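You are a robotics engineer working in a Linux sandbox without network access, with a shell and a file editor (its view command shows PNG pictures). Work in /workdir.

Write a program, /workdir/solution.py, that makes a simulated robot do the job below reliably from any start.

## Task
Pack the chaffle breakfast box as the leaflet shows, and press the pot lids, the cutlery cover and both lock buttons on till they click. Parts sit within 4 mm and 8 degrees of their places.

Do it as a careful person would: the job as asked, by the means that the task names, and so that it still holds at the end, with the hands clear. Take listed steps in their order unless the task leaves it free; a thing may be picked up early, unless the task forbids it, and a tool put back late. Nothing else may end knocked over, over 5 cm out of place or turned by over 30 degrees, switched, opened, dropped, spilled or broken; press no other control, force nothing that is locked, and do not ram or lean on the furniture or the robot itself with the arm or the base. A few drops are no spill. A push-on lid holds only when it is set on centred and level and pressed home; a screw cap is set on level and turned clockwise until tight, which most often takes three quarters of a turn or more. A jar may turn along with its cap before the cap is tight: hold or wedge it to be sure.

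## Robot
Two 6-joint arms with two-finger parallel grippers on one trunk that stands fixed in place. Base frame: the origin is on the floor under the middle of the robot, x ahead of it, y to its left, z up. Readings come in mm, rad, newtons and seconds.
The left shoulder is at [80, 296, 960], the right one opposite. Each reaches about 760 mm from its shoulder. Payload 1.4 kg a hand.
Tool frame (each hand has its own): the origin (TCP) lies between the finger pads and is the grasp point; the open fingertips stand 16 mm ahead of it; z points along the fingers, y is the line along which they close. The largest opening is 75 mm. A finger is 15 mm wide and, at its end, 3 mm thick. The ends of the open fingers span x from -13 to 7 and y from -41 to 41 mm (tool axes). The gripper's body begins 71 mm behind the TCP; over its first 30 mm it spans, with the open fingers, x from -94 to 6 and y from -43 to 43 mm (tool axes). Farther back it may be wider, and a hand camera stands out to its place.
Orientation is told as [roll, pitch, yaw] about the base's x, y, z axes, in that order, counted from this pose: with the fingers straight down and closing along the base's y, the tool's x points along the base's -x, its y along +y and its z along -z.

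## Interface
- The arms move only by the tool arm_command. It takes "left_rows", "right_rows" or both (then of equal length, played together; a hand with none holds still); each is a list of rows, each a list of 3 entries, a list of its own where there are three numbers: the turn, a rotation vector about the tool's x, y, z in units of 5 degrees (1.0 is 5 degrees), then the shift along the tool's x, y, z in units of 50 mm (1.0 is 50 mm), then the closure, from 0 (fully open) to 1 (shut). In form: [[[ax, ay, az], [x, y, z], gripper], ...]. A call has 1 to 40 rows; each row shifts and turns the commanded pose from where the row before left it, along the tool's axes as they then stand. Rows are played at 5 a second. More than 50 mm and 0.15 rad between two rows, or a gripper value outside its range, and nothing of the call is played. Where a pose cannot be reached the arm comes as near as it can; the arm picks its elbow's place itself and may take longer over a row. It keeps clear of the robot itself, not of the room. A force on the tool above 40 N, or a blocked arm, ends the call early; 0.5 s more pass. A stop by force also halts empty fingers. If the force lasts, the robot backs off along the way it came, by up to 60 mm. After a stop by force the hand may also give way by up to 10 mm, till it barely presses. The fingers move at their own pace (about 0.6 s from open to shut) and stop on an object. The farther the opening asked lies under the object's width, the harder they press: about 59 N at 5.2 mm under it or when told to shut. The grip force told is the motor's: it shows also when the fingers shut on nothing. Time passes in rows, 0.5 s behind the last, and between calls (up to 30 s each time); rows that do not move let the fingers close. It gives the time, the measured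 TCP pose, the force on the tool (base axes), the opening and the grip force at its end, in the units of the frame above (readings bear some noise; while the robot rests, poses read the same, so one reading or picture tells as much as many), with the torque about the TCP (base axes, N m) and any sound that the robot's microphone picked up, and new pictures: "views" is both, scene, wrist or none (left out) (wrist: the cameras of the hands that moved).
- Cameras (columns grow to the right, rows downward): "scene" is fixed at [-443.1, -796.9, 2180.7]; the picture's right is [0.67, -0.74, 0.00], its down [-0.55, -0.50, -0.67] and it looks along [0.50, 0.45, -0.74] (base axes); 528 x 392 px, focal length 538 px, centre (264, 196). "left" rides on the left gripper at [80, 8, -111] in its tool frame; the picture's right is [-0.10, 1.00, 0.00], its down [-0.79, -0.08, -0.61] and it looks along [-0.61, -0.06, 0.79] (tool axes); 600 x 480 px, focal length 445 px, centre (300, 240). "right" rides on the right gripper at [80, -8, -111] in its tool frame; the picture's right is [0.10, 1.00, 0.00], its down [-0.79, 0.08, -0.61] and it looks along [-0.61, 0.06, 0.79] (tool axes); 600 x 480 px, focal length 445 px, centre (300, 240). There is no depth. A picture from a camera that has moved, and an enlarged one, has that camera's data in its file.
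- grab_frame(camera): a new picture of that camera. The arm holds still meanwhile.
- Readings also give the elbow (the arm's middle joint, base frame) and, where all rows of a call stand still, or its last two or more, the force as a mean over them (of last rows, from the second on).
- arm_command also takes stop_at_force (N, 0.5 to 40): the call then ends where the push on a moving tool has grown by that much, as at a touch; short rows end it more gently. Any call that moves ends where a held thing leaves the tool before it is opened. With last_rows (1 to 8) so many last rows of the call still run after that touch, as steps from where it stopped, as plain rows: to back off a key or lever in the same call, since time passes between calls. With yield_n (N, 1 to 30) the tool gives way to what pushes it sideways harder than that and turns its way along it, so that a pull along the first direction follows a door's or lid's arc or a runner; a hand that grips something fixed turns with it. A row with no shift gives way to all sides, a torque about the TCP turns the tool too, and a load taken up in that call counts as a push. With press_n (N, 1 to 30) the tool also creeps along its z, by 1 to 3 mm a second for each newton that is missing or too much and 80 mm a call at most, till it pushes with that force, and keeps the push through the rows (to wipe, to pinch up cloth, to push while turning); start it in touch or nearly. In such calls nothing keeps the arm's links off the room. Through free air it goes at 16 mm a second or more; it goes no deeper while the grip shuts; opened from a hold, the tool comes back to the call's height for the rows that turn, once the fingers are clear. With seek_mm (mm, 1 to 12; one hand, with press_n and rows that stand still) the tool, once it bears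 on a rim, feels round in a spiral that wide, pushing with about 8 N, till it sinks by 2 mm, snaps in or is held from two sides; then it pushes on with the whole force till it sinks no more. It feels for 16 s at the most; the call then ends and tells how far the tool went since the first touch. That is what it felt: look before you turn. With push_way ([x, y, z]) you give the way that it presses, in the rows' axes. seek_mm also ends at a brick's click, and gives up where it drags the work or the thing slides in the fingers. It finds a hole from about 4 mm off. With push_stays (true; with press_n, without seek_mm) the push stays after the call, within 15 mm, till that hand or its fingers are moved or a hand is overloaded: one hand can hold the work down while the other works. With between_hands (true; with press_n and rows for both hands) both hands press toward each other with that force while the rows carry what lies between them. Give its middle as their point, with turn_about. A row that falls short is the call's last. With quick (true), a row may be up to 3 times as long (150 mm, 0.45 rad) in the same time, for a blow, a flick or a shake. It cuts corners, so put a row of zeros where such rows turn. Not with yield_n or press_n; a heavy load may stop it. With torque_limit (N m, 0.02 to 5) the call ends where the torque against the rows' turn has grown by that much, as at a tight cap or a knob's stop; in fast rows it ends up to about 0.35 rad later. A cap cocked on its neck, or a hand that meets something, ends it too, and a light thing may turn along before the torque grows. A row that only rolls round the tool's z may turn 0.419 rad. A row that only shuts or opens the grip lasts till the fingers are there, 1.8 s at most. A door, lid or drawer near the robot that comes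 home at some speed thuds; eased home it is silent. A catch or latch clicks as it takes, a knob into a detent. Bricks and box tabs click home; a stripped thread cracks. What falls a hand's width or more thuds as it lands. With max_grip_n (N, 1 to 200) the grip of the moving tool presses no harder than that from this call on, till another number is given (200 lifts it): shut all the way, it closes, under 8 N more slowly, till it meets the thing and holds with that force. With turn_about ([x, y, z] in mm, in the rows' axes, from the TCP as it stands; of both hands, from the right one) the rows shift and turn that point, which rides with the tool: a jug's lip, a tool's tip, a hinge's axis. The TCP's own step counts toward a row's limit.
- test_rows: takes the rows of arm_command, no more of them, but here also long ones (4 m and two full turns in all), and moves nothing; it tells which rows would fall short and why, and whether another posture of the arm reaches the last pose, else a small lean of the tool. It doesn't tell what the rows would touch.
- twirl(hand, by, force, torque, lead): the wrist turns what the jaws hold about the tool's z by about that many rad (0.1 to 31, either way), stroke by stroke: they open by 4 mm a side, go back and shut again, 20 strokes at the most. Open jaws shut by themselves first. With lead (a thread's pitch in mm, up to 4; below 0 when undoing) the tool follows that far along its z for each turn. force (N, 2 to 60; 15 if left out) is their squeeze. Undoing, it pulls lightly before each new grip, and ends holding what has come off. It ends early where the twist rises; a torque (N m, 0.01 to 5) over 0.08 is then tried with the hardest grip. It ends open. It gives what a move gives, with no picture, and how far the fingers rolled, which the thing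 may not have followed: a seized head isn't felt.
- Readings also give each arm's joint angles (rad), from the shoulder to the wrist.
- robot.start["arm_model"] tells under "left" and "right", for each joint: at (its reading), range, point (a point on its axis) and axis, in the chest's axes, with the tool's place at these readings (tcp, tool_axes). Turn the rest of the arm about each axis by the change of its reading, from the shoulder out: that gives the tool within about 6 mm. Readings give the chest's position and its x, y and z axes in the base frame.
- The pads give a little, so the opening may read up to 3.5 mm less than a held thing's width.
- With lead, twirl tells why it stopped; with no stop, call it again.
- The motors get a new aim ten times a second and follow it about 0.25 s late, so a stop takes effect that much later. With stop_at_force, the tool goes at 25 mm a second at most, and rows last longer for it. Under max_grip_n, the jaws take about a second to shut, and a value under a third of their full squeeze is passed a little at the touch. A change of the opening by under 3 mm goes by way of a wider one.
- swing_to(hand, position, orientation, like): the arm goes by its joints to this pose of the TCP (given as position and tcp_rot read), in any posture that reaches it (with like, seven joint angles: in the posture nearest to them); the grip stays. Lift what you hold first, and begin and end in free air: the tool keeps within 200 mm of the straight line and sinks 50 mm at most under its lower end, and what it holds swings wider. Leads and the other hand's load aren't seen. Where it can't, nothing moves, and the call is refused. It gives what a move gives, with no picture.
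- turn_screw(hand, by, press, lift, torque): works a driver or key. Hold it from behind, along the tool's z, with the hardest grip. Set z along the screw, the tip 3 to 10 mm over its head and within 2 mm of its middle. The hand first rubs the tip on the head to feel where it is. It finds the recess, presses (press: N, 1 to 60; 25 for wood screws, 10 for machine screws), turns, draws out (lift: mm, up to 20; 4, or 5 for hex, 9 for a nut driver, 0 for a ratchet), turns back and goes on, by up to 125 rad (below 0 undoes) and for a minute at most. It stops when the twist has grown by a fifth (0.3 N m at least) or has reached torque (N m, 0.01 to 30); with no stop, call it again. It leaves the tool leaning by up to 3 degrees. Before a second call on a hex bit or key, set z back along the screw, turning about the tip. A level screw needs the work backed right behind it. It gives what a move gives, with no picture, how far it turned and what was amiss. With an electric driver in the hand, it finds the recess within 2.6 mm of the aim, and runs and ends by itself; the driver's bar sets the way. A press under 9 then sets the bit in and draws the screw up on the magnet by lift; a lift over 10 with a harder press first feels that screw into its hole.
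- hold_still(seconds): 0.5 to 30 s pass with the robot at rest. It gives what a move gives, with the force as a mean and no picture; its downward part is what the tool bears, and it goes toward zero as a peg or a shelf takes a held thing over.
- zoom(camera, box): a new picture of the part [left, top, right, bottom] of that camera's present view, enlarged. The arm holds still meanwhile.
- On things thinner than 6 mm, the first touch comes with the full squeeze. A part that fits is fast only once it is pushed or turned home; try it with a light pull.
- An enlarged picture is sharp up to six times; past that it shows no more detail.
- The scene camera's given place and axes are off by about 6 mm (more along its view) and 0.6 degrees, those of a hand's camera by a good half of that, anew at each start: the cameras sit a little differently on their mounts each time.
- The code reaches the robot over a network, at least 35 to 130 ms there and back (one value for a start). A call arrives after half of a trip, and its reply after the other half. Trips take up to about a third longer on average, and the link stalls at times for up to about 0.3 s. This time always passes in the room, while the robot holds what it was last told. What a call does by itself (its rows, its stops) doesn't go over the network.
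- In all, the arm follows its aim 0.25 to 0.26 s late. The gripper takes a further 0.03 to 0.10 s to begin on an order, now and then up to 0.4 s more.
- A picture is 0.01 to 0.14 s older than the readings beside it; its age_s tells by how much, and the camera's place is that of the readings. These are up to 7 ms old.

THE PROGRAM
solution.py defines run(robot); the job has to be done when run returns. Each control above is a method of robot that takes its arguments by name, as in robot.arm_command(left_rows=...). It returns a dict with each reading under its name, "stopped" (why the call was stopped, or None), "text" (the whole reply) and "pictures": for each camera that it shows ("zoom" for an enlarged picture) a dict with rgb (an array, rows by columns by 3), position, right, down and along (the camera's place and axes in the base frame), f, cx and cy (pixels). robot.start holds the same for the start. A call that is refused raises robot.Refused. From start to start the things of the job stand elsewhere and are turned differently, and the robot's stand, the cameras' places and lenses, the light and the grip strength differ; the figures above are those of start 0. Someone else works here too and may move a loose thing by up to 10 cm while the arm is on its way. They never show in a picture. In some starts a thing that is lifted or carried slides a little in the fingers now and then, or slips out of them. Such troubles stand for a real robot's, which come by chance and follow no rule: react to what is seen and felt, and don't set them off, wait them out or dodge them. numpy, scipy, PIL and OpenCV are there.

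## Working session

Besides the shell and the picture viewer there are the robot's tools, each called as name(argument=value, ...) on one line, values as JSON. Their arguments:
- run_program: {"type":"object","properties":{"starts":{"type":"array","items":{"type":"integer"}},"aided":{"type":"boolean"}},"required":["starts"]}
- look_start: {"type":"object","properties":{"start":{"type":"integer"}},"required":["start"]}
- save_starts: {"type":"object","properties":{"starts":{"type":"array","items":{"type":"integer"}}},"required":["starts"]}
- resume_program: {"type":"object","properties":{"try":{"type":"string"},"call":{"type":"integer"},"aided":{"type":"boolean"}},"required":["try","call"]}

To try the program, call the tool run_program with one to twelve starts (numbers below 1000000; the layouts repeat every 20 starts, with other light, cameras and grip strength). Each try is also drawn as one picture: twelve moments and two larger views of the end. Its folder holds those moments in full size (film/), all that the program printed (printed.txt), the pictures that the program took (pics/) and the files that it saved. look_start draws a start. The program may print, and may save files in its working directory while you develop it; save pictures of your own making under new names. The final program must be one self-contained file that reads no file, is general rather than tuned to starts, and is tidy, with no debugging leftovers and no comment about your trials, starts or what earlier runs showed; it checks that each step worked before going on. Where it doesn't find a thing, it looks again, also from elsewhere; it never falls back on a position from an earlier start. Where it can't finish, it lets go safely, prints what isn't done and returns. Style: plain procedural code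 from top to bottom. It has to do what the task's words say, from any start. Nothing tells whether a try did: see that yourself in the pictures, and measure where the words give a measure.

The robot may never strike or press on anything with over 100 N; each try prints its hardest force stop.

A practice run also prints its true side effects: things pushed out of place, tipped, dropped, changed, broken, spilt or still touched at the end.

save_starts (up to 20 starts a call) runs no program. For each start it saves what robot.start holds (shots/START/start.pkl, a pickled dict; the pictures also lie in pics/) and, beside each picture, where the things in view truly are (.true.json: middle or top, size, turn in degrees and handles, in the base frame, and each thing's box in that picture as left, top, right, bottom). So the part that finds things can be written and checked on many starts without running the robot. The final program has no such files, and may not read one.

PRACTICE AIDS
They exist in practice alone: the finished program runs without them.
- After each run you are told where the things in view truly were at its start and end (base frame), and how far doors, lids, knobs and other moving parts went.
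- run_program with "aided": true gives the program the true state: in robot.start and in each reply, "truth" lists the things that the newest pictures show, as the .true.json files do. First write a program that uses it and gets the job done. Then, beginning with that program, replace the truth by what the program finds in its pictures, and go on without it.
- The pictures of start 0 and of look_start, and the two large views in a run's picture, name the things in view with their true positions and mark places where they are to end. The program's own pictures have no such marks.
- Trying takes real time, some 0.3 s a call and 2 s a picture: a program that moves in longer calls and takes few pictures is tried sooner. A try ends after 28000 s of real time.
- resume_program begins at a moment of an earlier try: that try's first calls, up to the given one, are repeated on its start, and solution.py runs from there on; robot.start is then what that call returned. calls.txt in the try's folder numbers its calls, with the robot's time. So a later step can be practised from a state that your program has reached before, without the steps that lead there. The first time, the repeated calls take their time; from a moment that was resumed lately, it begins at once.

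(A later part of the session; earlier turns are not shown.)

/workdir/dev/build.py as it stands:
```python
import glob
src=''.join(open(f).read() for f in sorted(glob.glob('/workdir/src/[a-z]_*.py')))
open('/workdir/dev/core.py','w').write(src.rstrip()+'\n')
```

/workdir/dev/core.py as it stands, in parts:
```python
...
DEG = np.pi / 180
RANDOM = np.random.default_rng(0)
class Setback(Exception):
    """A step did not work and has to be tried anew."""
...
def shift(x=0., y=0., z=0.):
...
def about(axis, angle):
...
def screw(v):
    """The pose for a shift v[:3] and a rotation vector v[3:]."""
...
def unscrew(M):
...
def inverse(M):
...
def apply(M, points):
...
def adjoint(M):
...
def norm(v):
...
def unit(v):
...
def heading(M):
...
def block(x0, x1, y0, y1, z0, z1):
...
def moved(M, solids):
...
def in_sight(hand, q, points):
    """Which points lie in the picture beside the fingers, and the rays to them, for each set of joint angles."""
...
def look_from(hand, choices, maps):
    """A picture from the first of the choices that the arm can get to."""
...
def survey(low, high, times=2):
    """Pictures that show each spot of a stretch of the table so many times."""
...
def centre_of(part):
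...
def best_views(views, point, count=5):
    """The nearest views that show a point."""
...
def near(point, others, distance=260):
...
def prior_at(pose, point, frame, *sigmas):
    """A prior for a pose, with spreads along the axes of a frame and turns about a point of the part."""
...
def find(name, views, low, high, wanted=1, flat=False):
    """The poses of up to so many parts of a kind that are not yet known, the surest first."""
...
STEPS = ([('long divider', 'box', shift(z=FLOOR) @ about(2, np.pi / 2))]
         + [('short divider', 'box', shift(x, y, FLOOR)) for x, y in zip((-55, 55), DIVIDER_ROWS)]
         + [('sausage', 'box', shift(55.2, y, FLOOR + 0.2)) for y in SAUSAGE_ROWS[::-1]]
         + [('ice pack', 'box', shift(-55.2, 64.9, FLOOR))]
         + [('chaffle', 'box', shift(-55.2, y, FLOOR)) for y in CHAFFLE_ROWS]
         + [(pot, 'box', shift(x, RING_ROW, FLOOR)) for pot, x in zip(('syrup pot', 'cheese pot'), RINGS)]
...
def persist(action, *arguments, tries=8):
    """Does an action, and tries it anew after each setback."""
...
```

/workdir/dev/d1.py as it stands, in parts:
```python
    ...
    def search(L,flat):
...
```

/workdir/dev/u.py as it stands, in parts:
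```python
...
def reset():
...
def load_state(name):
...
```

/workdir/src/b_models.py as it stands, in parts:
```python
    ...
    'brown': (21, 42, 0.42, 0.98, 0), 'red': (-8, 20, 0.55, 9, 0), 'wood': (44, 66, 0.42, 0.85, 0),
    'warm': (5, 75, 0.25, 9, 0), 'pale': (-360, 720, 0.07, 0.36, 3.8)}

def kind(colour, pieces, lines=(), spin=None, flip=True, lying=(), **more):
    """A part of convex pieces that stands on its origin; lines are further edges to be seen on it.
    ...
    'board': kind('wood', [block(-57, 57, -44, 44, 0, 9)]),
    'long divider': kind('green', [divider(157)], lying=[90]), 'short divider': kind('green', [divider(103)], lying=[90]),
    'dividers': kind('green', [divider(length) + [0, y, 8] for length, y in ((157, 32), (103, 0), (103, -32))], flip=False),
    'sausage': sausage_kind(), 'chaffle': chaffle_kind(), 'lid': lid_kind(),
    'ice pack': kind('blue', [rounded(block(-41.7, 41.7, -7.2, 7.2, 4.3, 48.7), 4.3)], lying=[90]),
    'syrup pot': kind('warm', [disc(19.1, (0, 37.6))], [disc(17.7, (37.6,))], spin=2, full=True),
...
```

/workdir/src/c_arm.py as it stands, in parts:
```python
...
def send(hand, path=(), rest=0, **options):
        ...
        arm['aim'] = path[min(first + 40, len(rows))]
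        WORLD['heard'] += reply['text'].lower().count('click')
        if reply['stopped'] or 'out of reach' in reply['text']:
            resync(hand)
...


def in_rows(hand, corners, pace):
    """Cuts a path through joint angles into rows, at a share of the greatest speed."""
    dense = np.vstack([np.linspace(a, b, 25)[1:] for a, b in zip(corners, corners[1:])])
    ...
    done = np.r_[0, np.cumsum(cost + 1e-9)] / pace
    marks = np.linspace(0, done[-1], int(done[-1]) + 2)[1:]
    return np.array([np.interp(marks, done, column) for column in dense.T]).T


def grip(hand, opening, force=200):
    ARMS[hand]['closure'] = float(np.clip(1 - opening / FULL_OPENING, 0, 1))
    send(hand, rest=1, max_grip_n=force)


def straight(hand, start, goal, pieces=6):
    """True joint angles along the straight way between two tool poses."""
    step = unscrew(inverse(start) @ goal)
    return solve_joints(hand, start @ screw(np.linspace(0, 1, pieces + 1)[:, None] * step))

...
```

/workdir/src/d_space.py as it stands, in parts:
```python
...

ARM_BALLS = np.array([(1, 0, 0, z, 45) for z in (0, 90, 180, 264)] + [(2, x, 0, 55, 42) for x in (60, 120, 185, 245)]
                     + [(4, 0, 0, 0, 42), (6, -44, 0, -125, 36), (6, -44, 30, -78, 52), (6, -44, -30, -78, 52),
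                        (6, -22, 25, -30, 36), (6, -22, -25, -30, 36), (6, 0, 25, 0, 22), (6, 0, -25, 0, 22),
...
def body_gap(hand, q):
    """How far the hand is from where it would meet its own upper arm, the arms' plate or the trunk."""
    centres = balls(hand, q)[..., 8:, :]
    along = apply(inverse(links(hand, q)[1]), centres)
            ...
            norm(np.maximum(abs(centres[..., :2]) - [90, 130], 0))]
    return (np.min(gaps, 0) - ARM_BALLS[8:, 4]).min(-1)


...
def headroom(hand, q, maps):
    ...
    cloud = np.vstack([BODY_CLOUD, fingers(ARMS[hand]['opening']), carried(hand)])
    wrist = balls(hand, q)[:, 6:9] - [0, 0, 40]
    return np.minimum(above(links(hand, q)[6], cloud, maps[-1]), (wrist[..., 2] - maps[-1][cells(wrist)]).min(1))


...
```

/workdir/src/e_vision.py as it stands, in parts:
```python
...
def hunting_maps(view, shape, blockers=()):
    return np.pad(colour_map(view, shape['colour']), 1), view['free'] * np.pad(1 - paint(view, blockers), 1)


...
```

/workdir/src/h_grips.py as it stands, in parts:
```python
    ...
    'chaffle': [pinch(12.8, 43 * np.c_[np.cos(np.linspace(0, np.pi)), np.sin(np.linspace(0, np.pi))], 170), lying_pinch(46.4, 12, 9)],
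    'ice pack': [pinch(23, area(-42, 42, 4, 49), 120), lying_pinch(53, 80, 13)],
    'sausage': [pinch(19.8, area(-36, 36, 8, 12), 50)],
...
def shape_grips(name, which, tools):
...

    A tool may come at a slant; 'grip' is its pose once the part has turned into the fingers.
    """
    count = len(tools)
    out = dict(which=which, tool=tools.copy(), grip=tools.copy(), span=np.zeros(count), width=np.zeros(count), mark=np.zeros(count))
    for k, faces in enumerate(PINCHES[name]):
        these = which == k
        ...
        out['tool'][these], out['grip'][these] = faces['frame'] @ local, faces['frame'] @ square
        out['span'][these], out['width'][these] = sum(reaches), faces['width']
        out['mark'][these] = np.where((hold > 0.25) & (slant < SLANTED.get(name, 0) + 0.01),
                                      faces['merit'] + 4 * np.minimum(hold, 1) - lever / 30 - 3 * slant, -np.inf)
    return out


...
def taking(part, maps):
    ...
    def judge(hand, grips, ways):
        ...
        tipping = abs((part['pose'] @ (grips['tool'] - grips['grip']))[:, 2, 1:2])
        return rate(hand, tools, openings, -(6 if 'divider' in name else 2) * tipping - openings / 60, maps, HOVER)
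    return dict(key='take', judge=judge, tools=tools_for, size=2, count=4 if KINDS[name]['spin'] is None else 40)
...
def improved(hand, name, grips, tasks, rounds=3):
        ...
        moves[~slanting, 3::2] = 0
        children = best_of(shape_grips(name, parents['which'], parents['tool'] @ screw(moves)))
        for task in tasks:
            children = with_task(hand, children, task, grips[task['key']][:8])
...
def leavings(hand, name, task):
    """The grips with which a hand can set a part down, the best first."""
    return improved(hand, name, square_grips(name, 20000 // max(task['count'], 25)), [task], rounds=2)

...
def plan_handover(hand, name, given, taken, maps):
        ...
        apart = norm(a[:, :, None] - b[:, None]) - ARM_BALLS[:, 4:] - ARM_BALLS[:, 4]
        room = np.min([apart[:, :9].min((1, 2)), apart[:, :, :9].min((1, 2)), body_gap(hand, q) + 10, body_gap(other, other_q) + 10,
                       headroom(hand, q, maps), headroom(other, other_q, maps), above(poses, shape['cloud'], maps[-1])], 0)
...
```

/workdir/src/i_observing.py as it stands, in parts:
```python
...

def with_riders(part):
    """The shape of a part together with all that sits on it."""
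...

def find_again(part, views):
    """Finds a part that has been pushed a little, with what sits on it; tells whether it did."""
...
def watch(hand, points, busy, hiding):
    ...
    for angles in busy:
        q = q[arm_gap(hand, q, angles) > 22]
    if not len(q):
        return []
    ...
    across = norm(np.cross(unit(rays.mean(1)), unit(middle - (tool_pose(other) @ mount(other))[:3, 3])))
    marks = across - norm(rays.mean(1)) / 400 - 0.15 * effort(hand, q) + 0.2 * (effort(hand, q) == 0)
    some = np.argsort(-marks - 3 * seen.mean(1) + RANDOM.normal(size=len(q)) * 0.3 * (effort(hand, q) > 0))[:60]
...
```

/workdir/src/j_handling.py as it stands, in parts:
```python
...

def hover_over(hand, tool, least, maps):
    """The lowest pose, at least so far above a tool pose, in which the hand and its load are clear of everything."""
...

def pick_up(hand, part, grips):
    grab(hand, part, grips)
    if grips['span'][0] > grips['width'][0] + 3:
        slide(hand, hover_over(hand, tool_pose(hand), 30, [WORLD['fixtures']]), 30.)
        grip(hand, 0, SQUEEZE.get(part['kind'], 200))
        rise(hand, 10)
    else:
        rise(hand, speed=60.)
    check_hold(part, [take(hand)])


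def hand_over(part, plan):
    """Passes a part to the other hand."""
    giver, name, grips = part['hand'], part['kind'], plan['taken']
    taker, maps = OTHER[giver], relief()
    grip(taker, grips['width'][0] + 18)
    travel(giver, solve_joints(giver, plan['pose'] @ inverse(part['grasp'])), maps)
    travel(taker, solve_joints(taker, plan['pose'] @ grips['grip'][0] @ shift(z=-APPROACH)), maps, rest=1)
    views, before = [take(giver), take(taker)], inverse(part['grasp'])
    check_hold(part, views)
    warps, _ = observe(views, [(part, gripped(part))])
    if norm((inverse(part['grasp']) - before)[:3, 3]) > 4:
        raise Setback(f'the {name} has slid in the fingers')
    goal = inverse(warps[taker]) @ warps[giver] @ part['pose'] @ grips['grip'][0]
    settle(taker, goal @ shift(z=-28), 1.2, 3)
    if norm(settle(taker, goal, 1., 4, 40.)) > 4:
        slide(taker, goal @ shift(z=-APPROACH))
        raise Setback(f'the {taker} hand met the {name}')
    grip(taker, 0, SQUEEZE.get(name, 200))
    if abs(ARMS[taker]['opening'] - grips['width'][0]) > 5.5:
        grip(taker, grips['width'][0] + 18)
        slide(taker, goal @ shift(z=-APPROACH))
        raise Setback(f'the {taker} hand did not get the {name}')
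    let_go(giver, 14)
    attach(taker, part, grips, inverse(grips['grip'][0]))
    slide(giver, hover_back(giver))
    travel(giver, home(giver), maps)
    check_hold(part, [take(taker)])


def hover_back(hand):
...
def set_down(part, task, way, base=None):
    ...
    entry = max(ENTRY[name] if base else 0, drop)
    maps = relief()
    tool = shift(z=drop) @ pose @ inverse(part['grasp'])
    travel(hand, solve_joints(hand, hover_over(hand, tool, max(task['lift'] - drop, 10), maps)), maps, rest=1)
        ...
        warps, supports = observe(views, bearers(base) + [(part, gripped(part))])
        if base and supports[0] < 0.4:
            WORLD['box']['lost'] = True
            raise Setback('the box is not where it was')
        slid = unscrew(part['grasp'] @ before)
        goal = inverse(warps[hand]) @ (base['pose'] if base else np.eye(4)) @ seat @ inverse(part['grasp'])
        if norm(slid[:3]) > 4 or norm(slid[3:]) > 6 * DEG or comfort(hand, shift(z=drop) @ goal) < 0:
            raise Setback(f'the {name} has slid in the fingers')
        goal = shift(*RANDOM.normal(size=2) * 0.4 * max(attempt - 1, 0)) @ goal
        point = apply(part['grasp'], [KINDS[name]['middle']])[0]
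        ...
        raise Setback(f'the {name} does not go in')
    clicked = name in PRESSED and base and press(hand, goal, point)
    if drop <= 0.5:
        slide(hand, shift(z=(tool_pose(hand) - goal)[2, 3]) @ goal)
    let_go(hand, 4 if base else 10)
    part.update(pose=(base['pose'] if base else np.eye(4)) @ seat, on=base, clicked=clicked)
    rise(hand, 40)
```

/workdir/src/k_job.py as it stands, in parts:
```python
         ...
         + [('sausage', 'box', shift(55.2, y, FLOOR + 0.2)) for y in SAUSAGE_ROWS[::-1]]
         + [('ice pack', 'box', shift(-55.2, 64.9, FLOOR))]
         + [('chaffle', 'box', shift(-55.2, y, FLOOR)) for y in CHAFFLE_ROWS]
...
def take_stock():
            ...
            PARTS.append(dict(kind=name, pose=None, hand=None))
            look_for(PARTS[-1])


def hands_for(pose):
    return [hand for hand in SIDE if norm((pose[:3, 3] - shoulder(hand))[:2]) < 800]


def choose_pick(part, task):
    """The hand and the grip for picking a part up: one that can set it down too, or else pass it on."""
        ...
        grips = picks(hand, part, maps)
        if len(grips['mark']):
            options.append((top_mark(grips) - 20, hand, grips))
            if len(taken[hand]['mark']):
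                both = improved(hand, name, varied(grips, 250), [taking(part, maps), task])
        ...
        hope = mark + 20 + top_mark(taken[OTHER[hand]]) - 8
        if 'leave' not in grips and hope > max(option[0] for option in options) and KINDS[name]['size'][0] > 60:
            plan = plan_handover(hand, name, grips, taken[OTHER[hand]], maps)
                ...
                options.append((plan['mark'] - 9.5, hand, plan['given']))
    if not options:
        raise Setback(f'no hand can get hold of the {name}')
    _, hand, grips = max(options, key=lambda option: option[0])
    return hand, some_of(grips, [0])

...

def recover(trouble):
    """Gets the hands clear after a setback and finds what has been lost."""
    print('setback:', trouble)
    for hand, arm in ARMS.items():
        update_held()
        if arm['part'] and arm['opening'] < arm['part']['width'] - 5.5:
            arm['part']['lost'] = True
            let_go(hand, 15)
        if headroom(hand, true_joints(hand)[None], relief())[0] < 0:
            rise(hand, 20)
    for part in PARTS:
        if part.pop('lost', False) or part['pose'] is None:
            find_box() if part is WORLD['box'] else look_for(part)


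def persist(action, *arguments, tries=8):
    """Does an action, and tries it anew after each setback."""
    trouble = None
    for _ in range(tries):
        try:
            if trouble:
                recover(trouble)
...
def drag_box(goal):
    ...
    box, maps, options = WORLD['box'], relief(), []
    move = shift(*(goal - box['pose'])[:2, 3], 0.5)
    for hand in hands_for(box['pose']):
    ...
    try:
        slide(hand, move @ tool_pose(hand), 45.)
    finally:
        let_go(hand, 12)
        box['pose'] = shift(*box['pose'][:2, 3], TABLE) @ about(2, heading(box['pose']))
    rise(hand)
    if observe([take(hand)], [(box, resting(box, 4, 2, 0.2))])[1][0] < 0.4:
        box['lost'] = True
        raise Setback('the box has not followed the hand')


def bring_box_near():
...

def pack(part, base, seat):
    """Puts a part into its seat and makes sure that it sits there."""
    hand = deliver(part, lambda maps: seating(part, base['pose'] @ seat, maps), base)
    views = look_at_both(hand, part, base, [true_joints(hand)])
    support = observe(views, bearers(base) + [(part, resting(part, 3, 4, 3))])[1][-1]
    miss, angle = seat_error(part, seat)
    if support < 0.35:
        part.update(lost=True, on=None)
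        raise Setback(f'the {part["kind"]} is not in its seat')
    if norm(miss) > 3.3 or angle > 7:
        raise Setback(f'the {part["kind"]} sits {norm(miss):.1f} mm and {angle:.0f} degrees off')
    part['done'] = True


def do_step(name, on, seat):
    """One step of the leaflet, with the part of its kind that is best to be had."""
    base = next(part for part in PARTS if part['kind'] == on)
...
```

```bash
cd /workdir && cat > dev/ed.py <<'E'
import re
def sub(f,a,b,n=1):
    p='/workdir/src/'+f; s=open(p).read()
    assert s.count(a)>=1,(f,a[:60]); assert n==0 or s.count(a)==n,(f,a[:60],s.count(a))
    open(p,'w').write(s.replace(a,b))
def put(f,name,text):
    """replace a top-level function (text may hold several, or be empty)"""
    p='/workdir/src/'+f; s=open(p).read()
    m=re.search(r'^def %s\(.*?(?=^\S|\Z)'%name,s,re.S|re.M) if False else re.search(r'^def %s\([^\n]*\n(?:(?:[ \t][^\n]*)?\n)*'%name,s+'\n',re.M)
    assert m,(f,name)
    tail=s[m.end():]; new=s[:m.start()]+(text.strip('\n')+'\n\n\n' if text.strip() else '')+tail
    open(p,'w').write(new.rstrip('\n')+'\n')
E
cat > /tmp/p1.py <<'E'
import sys; sys.path.insert(0,'/workdir/dev')
from ed import *
# models
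sub('b_models.py',"block(-41.7, 41.7, -7.2, 7.2, 4.3, 48.7)","block(-41.7, 41.7, -7.6, 7.6, 4.3, 48.7)")
sub('b_models.py',"'warm': (5, 75, 0.25, 9, 0),","'warm': (5, 75, 0.25, 9, 0), 'greenish': (85, 150, 0.12, 9, 0),")
sub('b_models.py',"""    'long divider': kind('green', [divider(157)], lying=[90]), 'short divider': kind('green', [divider(103)], lying=[90]),
""","""    'long divider': kind('green', [divider(157)], lying=[90], outlines=[(divider(157), 'greenish')]),
    'short divider': kind('green', [divider(103)], lying=[90], outlines=[(divider(103), 'greenish')]),
""")
sub('h_grips.py',"'ice pack': [pinch(23, area(-42, 42, 4, 49), 120)","'ice pack': [pinch(24, area(-41, 41, 5, 48), 140)")
sub('k_job.py',"shift(-55.2, 64.9, FLOOR)","shift(-55.2, 66.2, FLOOR)")
# arm
sub('c_arm.py',"""        WORLD['heard'] += reply['text'].lower().count('click')
""","""        WORLD['heard'] += 'click' in reply['text'].lower() or 'snap' in reply['text'].lower()
""")
put('c_arm.py','grip','''
def grip(hand, opening, force=200):
    """Opens or shuts the fingers. A thing that turns between them may end the call early, so it is repeated."""
    ARMS[hand]['closure'] = float(np.clip(1 - opening / FULL_OPENING, 0, 1))
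    try:
        send(hand, rest=1, max_grip_n=force)
    except Setback:
        send(hand, rest=1, max_grip_n=force)
''')
sub('c_arm.py',"""    marks = np.linspace(0, done[-1], int(done[-1]) + 2)[1:]
""","""    marks = np.linspace(0, done[-1], int(done[-1]) + 2)[1:]
    if gently:
        marks = np.convolve(np.r_[0, 0, marks, done[-1], done[-1]], np.ones(3) / 3, 'valid')
""")
sub('c_arm.py','''def in_rows(hand, corners, pace):
    """Cuts a path through joint angles into rows, at a share of the greatest speed."""''','''def in_rows(hand, corners, pace, gently=False):
    """Cuts a path through joint angles into rows, at a share of the greatest speed; gently eases in and out."""''')
# space
sub('d_space.py',"""ARM_BALLS = np.array([(1, 0, 0, z, 45) for z in (0, 90, 180, 264)] + [(2, x, 0, 55, 42) for x in (60, 120, 185, 245)]
                     + [(4, 0, 0, 0, 42),""","""ARM_BALLS = np.array([(1, 0, 0, z, 48) for z in (0, 90, 180, 264)] + [(2, x, 0, 57, 52) for x in (60, 120, 185, 252)]
                     + [(3, 60, 0, -72, 44), (4, 0, 0, 0, 42),
                       """)
sub('d_space.py',"centres = balls(hand, q)[..., 8:, :]","centres = balls(hand, q)[..., 9:, :]")
sub('d_space.py',"ARM_BALLS[8:, 4]","ARM_BALLS[9:, 4]")
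sub('d_space.py',"balls(hand, q)[:, 6:9]","balls(hand, q)[:, 6:10]")
sub('h_grips.py',"apart[:, :9].min((1, 2)), apart[:, :, :9].min((1, 2))","apart[:, :10].min((1, 2)), apart[:, :, :10].min((1, 2))")
put('d_space.py','route','''
def route(hand, goal, maps):
    """A way for the joints that passes over everything, or None. An open pot is kept level."""
    start, part = true_joints(hand), ARMS[hand]['part']
    full = bool(part) and KINDS[part['kind']].get('full', False)

    def gaps(q):
        lean = np.arccos(np.clip((links(hand, q)[6] @ part['grasp'])[:, 2, 2], -1, 1)).max() / DEG if full else 0
        return np.array([headroom(hand, q, maps).min(), arm_gap(hand, q).min(), body_gap(hand, q).min(), 12 - lean])
    least = np.minimum([10, 25, 0, 0], gaps(np.array([start, goal])) - [1, 4, 1, 3])
    ways = [[start, goal]]
    for height in (25, 55, 90, 140):
        a, b = raised(hand, start, height), raised(hand, goal, height)
        ways += [[start, b, goal], [start, a, goal], [start, a, b, goal]]
    back = start + (home(hand) - start) * [1, 0, 0, 0, 0, 0]
    ways += [[start, via, raised(hand, goal, 70), goal] for via in (back, (start + home(hand)) / 2)]
    ways += [[start, raised(hand, start, 70), home(hand), raised(hand, goal, 70), goal]]
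    for direct, way in itertools.product((True, False) if full else (False, True), ways):
        if direct:
            tools = links(hand, way)[6]
            way = np.vstack([start] + [straight(hand, a, b)[1:] for a, b in zip(tools, tools[1:])])
            if joint_room(hand, way[1:]).min() < -0.01 or abs(np.diff(way, axis=0)).max() > 1:
                continue
        if (gaps(in_rows(hand, way, 0.3)) >= least).all():
            return list(way)
    return None
''')
put('d_space.py','travel','''
def travel(hand, goal, maps=None, rest=0):
    """Brings an arm to true joint angles through free air; the other arm makes way if need be."""
    maps, other, loaded = maps or relief(), OTHER[hand], bool(ARMS[hand]['part'])
    may_yield = norm(true_joints(other) - home(other)) > 0.1 and norm(goal - home(hand)) > 0 and not ARMS[other]['part']
    way = None if may_yield and arm_gap(hand, goal) < 30 else route(hand, goal, maps)
    if way is None and may_yield:
        travel(other, home(other), maps)
        way = route(hand, goal, maps)
    if way is None:
        raise Setback(f'no free way for the {hand} arm')
    way = [ARMS[hand]['aim']] + [read_joints(hand, q) + ARMS[hand]['sag'] for q in way[1:]]
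    send(hand, in_rows(hand, np.clip(way, LOW - [0, 0, 0.06, 0, 0, 0], HIGH), 0.7 if loaded else 1., loaded), rest)
''')
# vision
sub('e_vision.py',"    return np.pad(colour_map(view, shape['colour']), 1), view['free']","    colour = np.max([colour_map(view, name) for name in set(shape['colour'].split('+'))], 0)\n    return np.pad(colour, 1), view['free']")
# grips
sub('h_grips.py',"""    A tool may come at a slant; 'grip' is its pose once the part has turned into the fingers.
""","""    A tool may come at a slant; 'grip' is its pose once the part has turned into the fingers.
    A grip is 'sound' if the part may be lifted with it.
""")
sub('h_grips.py',"""    out = dict(which=which, tool=tools.copy(), grip=tools.copy(), span=np.zeros(count), width=np.zeros(count), mark=np.zeros(count))
""","""    out = dict(which=which, tool=tools.copy(), grip=tools.copy(), sound=np.zeros(count, bool),
               span=np.zeros(count), width=np.zeros(count), mark=np.zeros(count))
""")
sub('h_grips.py',"""        out['span'][these], out['width'][these] = sum(reaches), faces['width']
""","""        out['span'][these], out['width'][these] = sum(reaches), faces['width']
        out['sound'][these] = (hold > 0.6) & (slant < (0.08 if 'divider' in name else 0.22))
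""")
sub('h_grips.py',"""        children = best_of(shape_grips(name, parents['which'], parents['tool'] @ screw(moves)))
""","""        children = shape_grips(name, parents['which'], parents['tool'] @ screw(moves))
        children = best_of(some_of(children, children['sound'] >= parents['sound']))
""")
sub('h_grips.py',"-(6 if 'divider' in name else 2) * tipping","-(6 if 'divider' in name else 0 if name == 'sausage' else 3) * tipping")
put('h_grips.py','picks','''
def sound_first(grips):
    return some_of(grips, grips['sound']) if grips['sound'].any() else grips


def picks(hand, part, maps):
    """The ways for a hand to get hold of a part, the best first; only the sound ones if there are any."""
    name, task = part['kind'], taking(part, maps)
    grips = sound_first(improved(hand, name, square_grips(name, 300 if KINDS[name]['spin'] is not None else 1500), [task]))
    if name in SLANTED and not (top_mark(grips) > 7 and grips['sound'][0]):
        grips = best_of(together(grips, improved(hand, name, slanting_grips(hand, part, 60000), [task], rounds=8)))
    return sound_first(grips)
''')
sub('h_grips.py',"    return improved(hand, name, square_grips(name, 20000 // max(task['count'], 25)), [task], rounds=2)","    return sound_first(improved(hand, name, square_grips(name, 20000 // max(task['count'], 25)), [task], rounds=2))")
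# observing
put('i_observing.py','with_riders','''
def riders(part):
    return [other for other in PARTS if other.get('on') is part and other['pose'] is not None]


def with_riders(part):
    """The shape of a part together with all that sits on it."""
    shape = dict(KINDS[part['kind']])
    for rider in riders(part):
        M, more = inverse(part['pose']) @ rider['pose'], with_riders(rider)
        shape.update(outlines=shape['outlines'] + [(apply(M, corners), colour) for corners, colour in more['outlines']],
                     solids=shape['solids'] + moved(M, more['solids']), colour=shape['colour'] + '+' + more['colour'],
                     **{key: np.vstack([shape[key], apply(M, more[key])]) for key in ('hull', 'cloud')})
    return shape
''')
put('i_observing.py','find_again','''
def find_again(part, views, reach=20):
    """Finds a part that has been pushed by about so far, with what sits on it; tells whether it did."""
    shape, middle = with_riders(part), centre_of(part)
    others = solids_of([p for p in near(middle, standing([part]), 200) if lowest(p) is not part and lowest(part) is not p])
    x, y, yaw = (RANDOM.normal(size=(50 * reach, 3)) * [reach, reach, 0.35] * RANDOM.choice([0.3, 1], (50 * reach, 3))).T
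    poses = shift(middle[0] + x, middle[1] + y, middle[2]) @ about(2, yaw) @ shift(*-middle) @ part['pose']
    spread = adjoint(inverse(part['pose']) @ shift(*middle))[:, [0, 1, 5]] * [5, 5, 0.07]
    hunted = hunt(shape, poses, views, [hunting_maps(view, shape, others) for view in views], spread, rounds=4)[0]
    fits = []
    for pose in [*hunted[:12:4], *poses[np.argsort(np.hypot(x, y) + 60 * abs(yaw))[:600:50]]]:
        prior = prior_at(pose, shape['middle'], np.eye(4), 12, 12, 0.5, 0.5, 0.5, 12)
        fits.append(track(shape, pose, views, prior, (18, 12, 8, 5, 3, 2, 2), others))
        if fits[-1][2] > 0.7 and fits[-1][3] > 40:
            break
    pose, _, support, count, _ = max(fits, key=lambda fit: fit[2] * min(fit[3], 40))
    if support > 0.55 and count > 25:
        follow(part, pose)
    return support > 0.55 and count > 25
''')
sub('i_observing.py',"""        q = q[arm_gap(hand, q, angles) > 22]
""","""        q = q[arm_gap(hand, q, angles) > 38]
""")
sub('i_observing.py',"""    marks = across - norm(rays.mean(1)) / 400""","""    sideways = abs(unit(rays.mean(1)) @ tool_pose(other)[:3, 1])
    marks = 0.7 * across + 0.5 * sideways - norm(rays.mean(1)) / 400""")
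put('i_observing.py','look_for','''
def look_ahead(hand, part, tool, maps):
    """A picture of a part from a pose that differs no more than need be from that of a tool."""
    moves = RANDOM.normal(size=(600, 6)) * [40, 40, 25, 0.25, 0.25, 0.25] * np.linspace(0, 1.3, 600)[:, None]
    turns = screw(moves * [0, 0, 0, 1, 1, 1])
    q = solve_joints(hand, shift(*(tool[:3, 3] + moves[:, :3]).T) @ turns @ shift(*-tool[:3, 3]) @ tool)
    good = np.flatnonzero(joint_room(hand, q) > 0.004)
    good = good[(headroom(hand, q[good], maps) > 3.9) & (body_gap(hand, q[good]) > 0)]
    if not len(good):
        return take(hand)
    seen = in_sight(hand, q[good], apply(part['pose'], KINDS[part['kind']]['cloud']))[0].mean(1)
    marks = np.minimum(seen, 0.75) - norm(moves[good] / [400, 400, 400, 2.5, 2.5, 2.5])
    return look_from(hand, q[good[np.argsort(-marks)]], maps)


def look_for(part):
    """Finds a part that is not where it was: first nearby, then all over the table."""
    whole, last = table_corners(), part['pose']
    stretches = [whole, whole]
    if last is not None:
        stretches.insert(0, tuple(np.clip(centre_of(part)[:2] + d, *whole) for d in (-140, 140)))
    for low, high in stretches:
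        if part['kind'] in ('box', 'stand') or riders(part):
            if find_again(part, best_views(survey(*stretches[0], 3), centre_of(part), 4), 70):
                return
            continue
        part['pose'] = None
        found = find(part['kind'], survey(low, high, 3 if low is not whole[0] else 2), low - 40, high + 40)
        if found:
            part['pose'] = found[0]
            stands = [p for p in near(centre_of(part), standing(), 70) if p['kind'] == 'stand']
            part['on'] = stands[0] if stands and 'divider' in part['kind'] and found[0][2, 2] > 0.9 else None
            return
    raise Setback(f'the {part["kind"]} is not to be seen')
''')
# handling
put('j_handling.py','press','''
def press(hand, goal, point, heard):
    """Pushes a point that rides with the tool down, harder and harder, until there has been a new click."""
    arm, aside = ARMS[hand], np.zeros(3)
    for force in (6, 11, 16, 21, 26):
        spot = apply(tool_pose(hand), [point])[0]
        miss = spot - apply(goal, [point])[0]
        aside = aside - 0.5 * miss * [1, 1, 0]
        q = solve_joints(hand, shift(*aside[:2], miss[2]) @ goal)
        if joint_room(hand, q) < 0 or norm(miss[:2]) > 6 or WORLD['heard'] > heard:
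            break
        torques = joint_screws(hand, links(hand, q)).T @ np.r_[0, 0, -force, np.cross(spot, [0, 0, -force])]
        aim = np.clip(read_joints(hand, q) + arm['sag'] + torques / STIFFNESS + STICTION * np.tanh(torques / 500), LOW, HIGH)
        if norm((links(hand, aim)[6] - links(hand, arm['q'])[6])[:3, 3]) > 80:
            break
        send(hand, in_rows(hand, [arm['aim'], aim], 0.15), rest=1)
    slide(hand, shift(z=1) @ goal)
''')
put('j_handling.py','grab','''
def last_look(hand, part, tool, maps):
    """Finds a part anew from close to a tool pose; returns what leads from the hand's computed pose to its true one."""
    views, base = [look_ahead(hand, part, hover_over(hand, tool, HOVER, maps), maps)], part.get('on')
    loose = 1.5 if part['pose'][2, 3] > TABLE + 1.5 and not base or part['kind'] in ('chaffle', 'sausage') else 0.5
    for movers in ([lowest(part), part], [part], []):
        warps, supports = observe(views, bearers(base) + [(part, resting(part, 3, 3, loose))])
        if supports[-1] > 0.45:
            return warps[hand]
        if not any(find_again(mover, views) for mover in movers):
            break
    lowest(part)['lost'] = part['lost'] = True
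    raise Setback(f'the {part["kind"]} is not where it was')


def grab(hand, part, grips):
    """Brings the fingers round a part, after a last look at it, and shuts them; returns the part's pose in the hand."""
    name, maps = part['kind'], relief()
    tool, opening = (v[0, 0] for v in taking(part, maps)['tools'](grips, grips['take']))
    on_part, before, width, span = inverse(part['pose']) @ tool, centre_of(part), grips['width'][0], grips['span'][0]
    grip(hand, opening)
    goal = inverse(last_look(hand, part, tool, maps)) @ part['pose'] @ on_part
    maps = relief()
    if comfort(hand, goal) < 0 or norm(centre_of(part) - before) > 25 or not clearance((part['pose'] @ on_part)[None], np.array([opening]), maps):
        raise Setback(f'the {name} has shifted')
    hover = hover_over(hand, goal, HOVER, maps)
    if norm(unscrew(inverse(tool_pose(hand)) @ hover) * [1, 1, 1, 100, 100, 100]) > 10:
        travel(hand, solve_joints(hand, hover), maps)
    depth = max(apply(part['pose'], KINDS[name]['hull'])[:, 2].max() - apply(goal, fingers(opening))[:, 2].min(), 0)
    settle(hand, shift(z=min(depth + 4, HOVER)) @ goal, 1.2, 3)
    if lower(hand, goal, np.linspace(depth, 0, int(depth / 14) + 2)[1:]) > 5:
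        raise Setback(f'the fingers met something beside the {name}')
    settle(hand, goal, 1., 3, 30.)
    grip(hand, 0, min(SQUEEZE.get(name, 200), 200 if grips['sound'][0] else 15))
    turn = unscrew(inverse(grips['grip'][0]) @ grips['tool'][0]) * np.clip((span - ARMS[hand]['opening']) / max(span - width - 2, 0.1), 0, 1)
    grasp = screw(unscrew(inverse(tool_pose(hand)) @ goal) * [1, 0, 1, 0, 1, 0]) @ screw(turn) @ inverse(on_part)
    pushed = lowest(part) if lowest(part)['kind'] == 'stand' else part
    follow(pushed, upright(tool_pose(hand) @ grasp @ inverse(part['pose']), centre_of(part)) @ pushed['pose'])
    if not width - 5.5 < ARMS[hand]['opening'] < span + 5:
        grip(hand, opening)
        raise Setback(f'the fingers did not shut on the {name}')
    attach(hand, part, grips, grasp)
    return grasp


def upright(move, point):
    """What is left of a move if a point keeps its height and only turns about the vertical count."""
    return shift(*apply(move, [point])[0, :2], 0) @ about(2, unscrew(move)[5]) @ shift(*-point[:2], 0)
''')
put('j_handling.py','pick_up','''
def pick_up(hand, part, grips):
    grab(hand, part, grips)
    if not grips['sound'][0]:
        slide(hand, hover_over(hand, tool_pose(hand), 30, [WORLD['fixtures']]), 30.)
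        grip(hand, 0, SQUEEZE.get(part['kind'], 200))
    rise(hand, HOVER if grips['sound'][0] else 10, 60.)
    check_hold(part, [take(hand)])


def drag(hand, tool, load, pose):
    """Draws what the hand holds over the table, which brings a load to a pose, and lets go."""
    try:
        slide(hand, shift(z=1) @ tool, 45.)
        settle(hand, tool, 1.5, 2, 30.)
    finally:
        let_go(hand, 12)
    follow(load, pose)
    rise(hand)


def fetch(part):
    """Turns a far part toward the arm and draws it nearer over the table. A divider's stand comes along, but not far."""
    load, maps = lowest(part), relief()
    options = [(hand, handle, picks(hand, handle, maps)) for handle in riders(load) or [part] for hand in hands_for(handle['pose'])]
    hand, handle, grips = max(options, key=lambda option: top_mark(option[2]))
    if not len(grips['mark']):
        raise Setback(f'no hand can get hold of the {part["kind"]}')
    place, base = load.setdefault('place', load['pose']), handle.get('on')
    grasp = grab(hand, handle, some_of(grips, [0]))
    handle_on, part_on = (inverse(load['pose']) @ p['pose'] for p in (handle, part))
    if ARMS[hand]['opening'] < grips['width'][0] + 3:
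        grip(hand, 0, SQUEEZE.get(handle['kind'], 200))
    middle, inward = centre_of(load), unit(shoulder(hand)[:2] - centre_of(load)[:2])
    ahead, aside, turn = RANDOM.uniform([0, -1, -1], [1, 1, 1], (2500, 3)).T * RANDOM.choice([0.4, 1], 2500)
    ahead[0] = aside[0] = turn[0] = 0
    if base:
        across = load['pose'][:2, 1] * np.sign(load['pose'][:2, 1] @ inward)
        moves = (screw(np.outer(turn, [0, 0, 0, 0, 0, 0.3]))[:, :2, :2] @ across) * 45 * ahead[:, None]
    else:
        moves = 140 * ahead[:, None] * inward + 60 * aside[:, None] * inward[::-1] * [1, -1]
    poses = shift(*(middle[:2] + moves).T, 0) @ about(2, turn * (0.6 if base else 1.)) @ shift(*-middle[:2], 0) @ load['pose']
    away = (poses @ part_on @ shift(*KINDS[part['kind']]['middle']))[:, :2, 3] - shoulder(hand)[:2]
    askew = np.arccos(np.minimum(abs((unit(away) * (poses @ part_on)[:, :2, 0]).sum(1)), 1))
    worth = -np.maximum(norm(away), 490) / 25 - 2 * askew * np.clip((norm(away) - 500) / 80, 0, 1) - 0.2 * abs(turn)
    if base:
        strayed = unscrew(inverse(place) @ poses)
        worth -= np.maximum(norm(strayed[:, :2]) - 38, 0) + np.maximum(abs(strayed[:, 5]) / DEG - 22, 0)
    tools, start = poses @ handle_on @ inverse(grasp), tool_pose(hand)
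    handle['on'] = base
    cloud, maps = with_riders(load)['cloud'] + [0, 0, 0], relief([load, *riders(load)])
    for share in (1, 0.75, 0.5, 0.25):
        some = np.flatnonzero(np.isfinite(worth))
        between = start @ screw(share * unscrew(inverse(start) @ tools[some]))
        free = above(shift(z=3) @ between @ grasp @ inverse(handle_on), cloud, maps[2]) > -2.9
        free &= (comfort(hand, between) > 0.05) & (comfort(hand, shift(z=HOVER) @ between) > 0.05 * (share == 1) - (share < 1) * 99)
        free[free] = clearance(between[free], np.full(free.sum(), grips['width'][0] + 12), maps) > 0
        worth[some[~free]] = -np.inf
    best = worth.argmax()
    drag(hand, tools[best] if np.isfinite(worth[best]) else start, load, poses[best])
''')
sub('j_handling.py',"""    cloud, maps = with_riders(load)['cloud'] + [0, 0, 0], relief([load, *riders(load)])
""","""    cloud, maps = with_riders(load)['cloud'], relief([load, *riders(load)])
""")
sub('j_handling.py',"""        free &= (comfort(hand, between) > 0.05) & (comfort(hand, shift(z=HOVER) @ between) > 0.05 * (share == 1) - (share < 1) * 99)
""","""        free &= (comfort(hand, between) > 0.05) & (comfort(hand, shift(z=HOVER * (share == 1)) @ between) > 0.05)
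""")
put('j_handling.py','drag','''
def drag(hand, tool, load, pose):
    """Draws what the hand holds over the table, which brings a load to a pose, and lets go."""
    handle, on_load = ARMS[hand]['part'], inverse(load['pose']) @ ARMS[hand]['part']['pose']
    try:
        slide(hand, shift(z=1) @ tool, 45.)
        settle(hand, tool, 1.5, 2, 30.)
    finally:
        let_go(hand, 12)
        handle['pose'] = load['pose'] @ on_load if load is not handle else pose
        follow(load, pose)
    rise(hand)
''')
sub('j_handling.py',"""        slid = unscrew(part['grasp'] @ before)
        goal = inverse(warps[hand]) @ (base['pose'] if base else np.eye(4)) @ seat @ inverse(part['grasp'])
        if norm(slid[:3]) > 4 or norm(slid[3:]) > 6 * DEG or comfort(hand, shift(z=drop) @ goal) < 0:
            raise Setback(f'the {name} has slid in the fingers')
""","""        slid = norm(unscrew(part['grasp'] @ before) * [1, 1, 1, 40, 40, 40]) > 5
        goal = inverse(warps[hand]) @ (base['pose'] if base else np.eye(4)) @ seat @ inverse(part['grasp'])
        if comfort(hand, shift(z=drop) @ goal) < 0 or slid and not np.isfinite(task['judge'](hand, in_hand(part), way)).all():
            raise Setback(f'the {name} has slid in the fingers')
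""")
sub('j_handling.py',"if base and supports[0] < 0.4:","if base and max(supports[:2 if base['kind'] == 'lid' else 1]) < 0.4:")
sub('j_handling.py',"""    maps = relief()
    tool = shift(z=drop) @ pose""","""    maps, heard = relief(), WORLD['heard']
    tool = shift(z=drop) @ pose""")
sub('j_handling.py',"""    clicked = name in PRESSED and base and press(hand, goal, point)
    if drop <= 0.5:
""","""    if name in PRESSED and base:
        press(hand, goal, point, heard)
    elif drop <= 0.5:
""")
sub('j_handling.py',"on=base, clicked=clicked)","on=base, clicked=WORLD['heard'] > heard)")
sub('j_handling.py',"""def hover_over(""","""def hands_for(pose):
    return [hand for hand in SIDE if norm((pose[:3, 3] - shoulder(hand))[:2]) < 800]


def hover_over(""")
put('k_job.py','hands_for','')
sub('k_job.py',"""    _, hand, grips = max(options, key=lambda option: option[0])
""","""    _, hand, grips = max(options, key=lambda option: (option[2]['sound'][:1].any(), option[0]))
""")
sub('k_job.py',"""        if len(grips['mark']):
            options.append((top_mark(grips) - 20, hand, grips))
            if len(taken[hand]['mark']):""","""        if len(grips['mark']):
            options.append((top_mark(grips) - 20, hand, grips))
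            if len(taken[hand]['mark']) and grips['sound'][0]:""")
sub('k_job.py',"""    if not options:
        raise Setback(f'no hand can get hold of the {name}')
""","""    if not options:
        return None, None
""")
sub('k_job.py',"""        if 'leave' not in grips and hope""","""        if 'leave' not in grips and grips['sound'][:1].any() and hope""")
sub('k_job.py',"""    \"\"\"The hand and the grip for picking a part up: one that can set it down too, or else pass it on.\"\"\"""","""    \"\"\"The hand and the grip for picking a part up, if any: one that can set it down too, or else pass it on.\"\"\"""")
put('k_job.py','deliver','''
def take_up(part, task_for):
    """Picks a part up with a task in mind; a far one is first drawn near enough for a sound grip."""
    while True:
        hand, grips = choose_pick(part, task_for(relief([part])))
        far = min(norm((centre_of(part) - shoulder(h))[:2]) for h in SIDE) > 520
        if hand and grips['sound'][0] or not far or part.get('fetches', 0) >= 4:
            break
        fetch(part)
        part['fetches'] = part.get('fetches', 0) + 1
    if not hand:
        raise Setback(f'no hand can get hold of the {part["kind"]}')
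    pick_up(hand, part, grips)


def deliver(part, task_for, base=None):
    """Takes a part to where a task wants it, changing the grip on the way if need be; returns the hand that left it."""
    for _ in range(4):
        if not part['hand']:
            take_up(part, task_for)
        hand, task = part['hand'], task_for(relief())
        way = way_down(part, task)
        if top_mark(way) > 2.5 or not change_grip(part, task, way):
            set_down(part, task, way['leave'], base)
            return hand
    raise Setback(f'no grip serves for the {part["kind"]}')
''')
put('k_job.py','recover','''
def recover(trouble):
    """Gets the hands clear after a setback and finds what has been lost."""
    print('trying again, because', trouble)
    for hand, arm in ARMS.items():
        update_held()
        if arm['part'] and arm['opening'] < arm['part']['width'] - 5.5:
            arm['part']['lost'] = True
            let_go(hand, 15)
        if headroom(hand, true_joints(hand)[None], relief())[0] < 0:
            rise(hand, 20)
    for hand, arm in ARMS.items():
        if not arm['part'] and arm_gap(hand, true_joints(hand)) < 60:
            travel(hand, home(hand))
    for part in PARTS:
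        if part is WORLD['box'] and part['pose'] is None:
            return
        if part.get('lost') or part['pose'] is None:
            look_for(part)
            part['lost'] = False
''')
sub('k_job.py',"""    try:
        slide(hand, move @ tool_pose(hand), 45.)
    finally:
        let_go(hand, 12)
        box['pose'] = shift(*box['pose'][:2, 3], TABLE) @ about(2, heading(box['pose']))
    rise(hand)
    if observe([take(hand)], [(box, resting(box, 4, 2, 0.2))])[1][0] < 0.4:
        box['lost'] = True
        raise Setback('the box has not followed the hand')
""","""    drag(hand, move @ tool_pose(hand), box, move @ box['pose'])
    last_look(hand, box, tool_pose(hand) @ shift(z=HOVER), relief())
""")
sub('k_job.py',"move = shift(*(goal - box['pose'])[:2, 3], 0.5)","move = shift(*(goal - box['pose'])[:2, 3], 0)")
put('k_job.py','pack','''
def pack(part, base, seat):
    """Puts a part into its seat and makes sure that it sits there."""
    hand = deliver(part, lambda maps: seating(part, base['pose'] @ seat, maps), base)
    views = look_at_both(hand, part, base, [true_joints(hand)])
    seated, free = (fit_part(part, views, resting(part, 3, 4, loose))[2] for loose in (0.6, 4))
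    support = observe(views, bearers(base) + [(part, resting(part, 3, 4, 0.6 if seated > min(free - 0.1, 0.7) else 4))])[1][-1]
    miss, angle = seat_error(part, seat)
    if not part['clicked'] or part['kind'] not in PRESSED:
        if support < 0.35:
            part.update(lost=True, on=None)
            raise Setback(f'the {part["kind"]} is not in its seat')
        if norm(np.maximum(miss, [-99, -99, 0])) > 3.4 or angle > 7:
            raise Setback(f'the {part["kind"]} sits {norm(miss):.1f} mm and {angle:.0f} degrees off')
    part['done'] = True
''')
E
python3 /tmp/p1.py && python3 dev/build.py && python3 -c "
import sys; sys.path.insert(0,'dev'); import core"
cat dev/g4.py dev/g5.py | cut -c1-250
```

```text
from u import *
reset(); load_state(RUNS[1]+'/state4.pkl'); WORLD['fixtures'][:]=740
print(' '*18,' '.join('%-9s'%s[0][:9] for s in STEPS))
for x,y,yaw in [(550,-47,-90),(520,0,-90),(490,0,-90),(460,0,-90),(430,0,-90),(400,0,-90),(490,-90,-90),(460,-90,-90),(430,-90,-90),(460,-160,90),(430,-160,90),(490,-340,-90),(460,-340,-90),(430,-340,-90)]:
    box=dict(kind='box',pose=shift(x,y,740)@about(2,yaw*DEG),hand=None); PARTS[:]=[box]; out=[]
    for name,base,seat in STEPS:
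        P=[p for p in PARTS if p['kind']==base][0]['pose']@seat; part=dict(kind=name,pose=P,hand=None); maps=relief(); m=[]
        for h in SIDE:
            m.append(top_mark(improved(h,name,square_grips(name,400),[seating(part,P,maps)],2)) if norm(P[:2,3]-shoulder(h)[:2])<720 else -np.inf)
        out.append('/'.join('%4.1f'%v if v>-9 else '  - ' for v in m)); PARTS.append(part)
    print('%4d %4d %4d    '%(x,y,yaw),' '.join(out),flush=True)
from u import *
for d in RUNS:
    reset(); load_state(d+'/state4.pkl'); t0=time.time(); g,w=box_goal(); print(d[-7:],WORLD['box']['pose'][:2,3].round(),g[:2,3].round(),[p['kind'] for p in w],'%.1f'%(time.time()-t0))
for d in (RUNS[1],RUNS[6],RUNS[3]):
    reset(); load_state(d+'/state4.pkl'); g,w=box_goal(); box=WORLD['box']; PARTS[:]=[p for p in PARTS if not any(p is x for x in w)]; box['pose']=g
    for name,on,seat in STEPS:
        c=[p for p in PARTS if p['kind']==name and not p.get('done')]; b=[p for p in PARTS if p['kind']==on]
        if not c or not b: continue
        p=c[0]; t0=time.time(); S=b[0]['pose']@seat
        try:
            h,o=choose_pick(p,seating(p,S,relief([p]))); print('  ',name,h,'leave' in o,o['mark'].round(1),o['which'],'%.1fs'%(time.time()-t0),end=';')
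        except Setback as e: print(e)
        p['pose']=S; p['done']=True
    print()
```

```bash
cd /workdir && cat > /tmp/p2.py <<'E'
import sys; sys.path.insert(0,'/workdir/dev')
from ed import *
put('j_handling.py','drag','''
def drag(hand, tool, load, pose):
    """Draws what the hand holds over the table, which brings a load to a pose, and lets go."""
    handle = ARMS[hand]['part']
    before = handle['pose']
    try:
        slide(hand, shift(z=1) @ tool, 45.)
        settle(hand, tool, 1.5, 2, 30.)
    finally:
        let_go(hand, 12)
        handle['pose'] = before
        follow(load, pose)
    rise(hand)
''')
E
python3 /tmp/p2.py && python3 dev/build.py && cat > dev/dry.py <<'E'
"""kinematic dry run of the planner: python3 dry.py state.pkl [v]"""
import sys; sys.path.insert(0,'/workdir/dev')
from u import *
import functools,traceback
OUT=[]; W={}
def tdesc(t): return 'l%.0f'%np.degrees(np.arccos(-t[2,2]))
def send(hand,path=(),rest=0,**o):
    arm=ARMS[hand]; path=list(path); W['t']+=0.6+0.2*(len(path)+rest)
    if path: arm['aim']=path[-1]; arm['q']=path[-1].copy()
    want=(1-arm['closure'])*75; arm['opening']=max(want,W.get('w',0)) if want<0.1 else want
core.send=send; core.take=lambda h:dict(hand=h); core.resync=lambda h:None
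def observe(views,things): core.update_held(); return {h:np.eye(4) for h in SIDE},[1.]*len(things)
core.observe=observe; core.still_held=lambda p,v:True; core.fit_part=lambda p,*a,**k:(p['pose'],0,1.,99,[])
def press(h,g,p,heard): WORLD['heard']+=1
core.press=press
def wrap(name,f):
    o=getattr(core,name)
    def g(*a,**k): f(*a,**k); return o(*a,**k)
    setattr(core,name,g)
def on_grab(h,p,g): W['w']=g['width'][0]; OUT.append('g%s%s%s%s'%(h[0].upper(),tdesc(p['pose']@g['tool'][0]),'' if g['sound'][0] else '~%.0f'%np.degrees(norm(unscrew(inverse(g['grip'][0])@g['tool'][0])[3:])),'w%d'%g['which'][0] if g['which'][0] and p['kind']!='box' else ''))
def on_ho(p,plan): W['w']=plan['taken']['width'][0]; OUT.append('HO')
wrap('grab',on_grab); wrap('hand_over',on_ho)
wrap('set_down',lambda p,t,w,b=None:OUT.append(('seat' if b else 'park')+tdesc(t['poses'](w)[0]@inverse(p['grasp']))+('d%.0f'%t['drop'](w)[0] if t['drop'](w)[0]>.5 else '')))
wrap('drag',lambda h,t,l,p:OUT.append('drag%.0f/%.0f'%(norm((p-l['pose'])[:2,3]),unscrew(inverse(l['pose'])@p)[5]/DEG)))
wrap('recover',lambda t:OUT.append('!!'+str(t)+'!!'))
core.print=lambda *a:None
def dry(f):
    reset(); load_state(f); W['t']=0; t0=time.process_time()
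    for h,a in ARMS.items(): a.update(q=read_joints(h,home(h)),sag=np.zeros(6),opening=75.); a['aim']=a['q'].copy()
    for p in PARTS:
        if 'divider' in p['kind']: p['on']=[s for s in PARTS if s['kind']=='stand'][0]
    res=[]
    try:
        for k,(fn,a) in enumerate([(core.bring_box_near,())]+[(core.do_step,s) for s in STEPS]):
            OUT.clear(); OUT.append('%d%s:'%(k-1,a[0][:2] if a else ''))
            try: core.persist(fn,*a,tries=4)
            finally: res.append(' '.join(OUT))
    except Setback as e: res.append('FAILED '+str(e))
    except Exception: res.append(traceback.format_exc()[-600:])
    if 'v' not in sys.argv: res=[r for r in res if len(r.split())>3 or '~' in r or 'FAIL' in r]
    print(f.split('/')[-2][-7:],'t%.0f cpu%.0f'%(W['t'],time.process_time()-t0),' | '.join(res),flush=True)
if __name__=='__main__':
    for s in sys.argv[1].split(','): dry(__import__('glob').glob('/workdir/states/start%s/state.pkl'%s)[0])
E
mkdir -p states; for d in runs/009_start* runs/013_start*; do s=${d##*_}; mkdir -p states/$s; cp $d/state4.pkl states/$s/state.pkl; done; ls states; cd dev; (python3 dry.py 3 v > /tmp/a.txt 2>&1 &  python3 dry.py 2 v > /tmp/b.txt 2>&1; wait); cat /tmp/a.txt /tmp/b.txt
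```

```text
start0
start1
start10
start17
start2
start3
start4
start5
start6
start7
start8
start9
start3 t1030 cpu93 -1: gLl3 parkl4 gRl22 parkl23 gRl14 parkl14 gRl1 drag86/0 | 0lo: gLl5 drag41/21 gLl44 seatl44 | 1sh: gLl39 parkl39 gRl28 seatl28 | 2sh: gLl10 HO !!no free way for the right arm!! parkl10 gRl9 seatl9 | 3sa: gLl2 HO seatl14d6 | 4sa: gLl17 seatl24d5 !!the sausage does not go in!! seatl23d4 | 5ic: gLl63~53 drag139/47 gLl41 HO seatl39d22 | 6ch: gLl42 seatl38d4 | 7ch: gRl8 seatl9 | 8ch: gLl28 seatl29 | 9ch: gLl14 seatl14d2 | 10sy: gRl3 seatl3 | 11ch: gRl1 seatl1 | 12po: gRl8 seatl8 | 13po: gRl0 seatl0 | 14li: gRl0w2 seatl0 | 15bu: gRl8 seatl8 | 16bu: gRl1 seatl0 | 17fo: gRl2 seatl2 | 18sp: gRl0 seatl0 | 19co: gRl8 seatl8
start2 t440 cpu44 -1: gRl2 parkl2 gRl1 parkl1 gRl15 drag68/0 | 0lo: gLl59~17 drag44/4 gLl61 seatl61 | 1sh: gLl63 seatl63 | 2sh: gLl54 HO seatl51 | 3sa: gLl6 HO !!the right hand met the sausage!! HO !!the right hand met the sausage!! HO seatl16d7 | 4sa: gLl2 HO seatl10d5 | 5ic: gLl53 HO !!the right hand met the ice pack!! HO !!the right hand met the ice pack!! HO !!the right hand met the ice pack!! HO | FAILED the right hand met the ice pack
```

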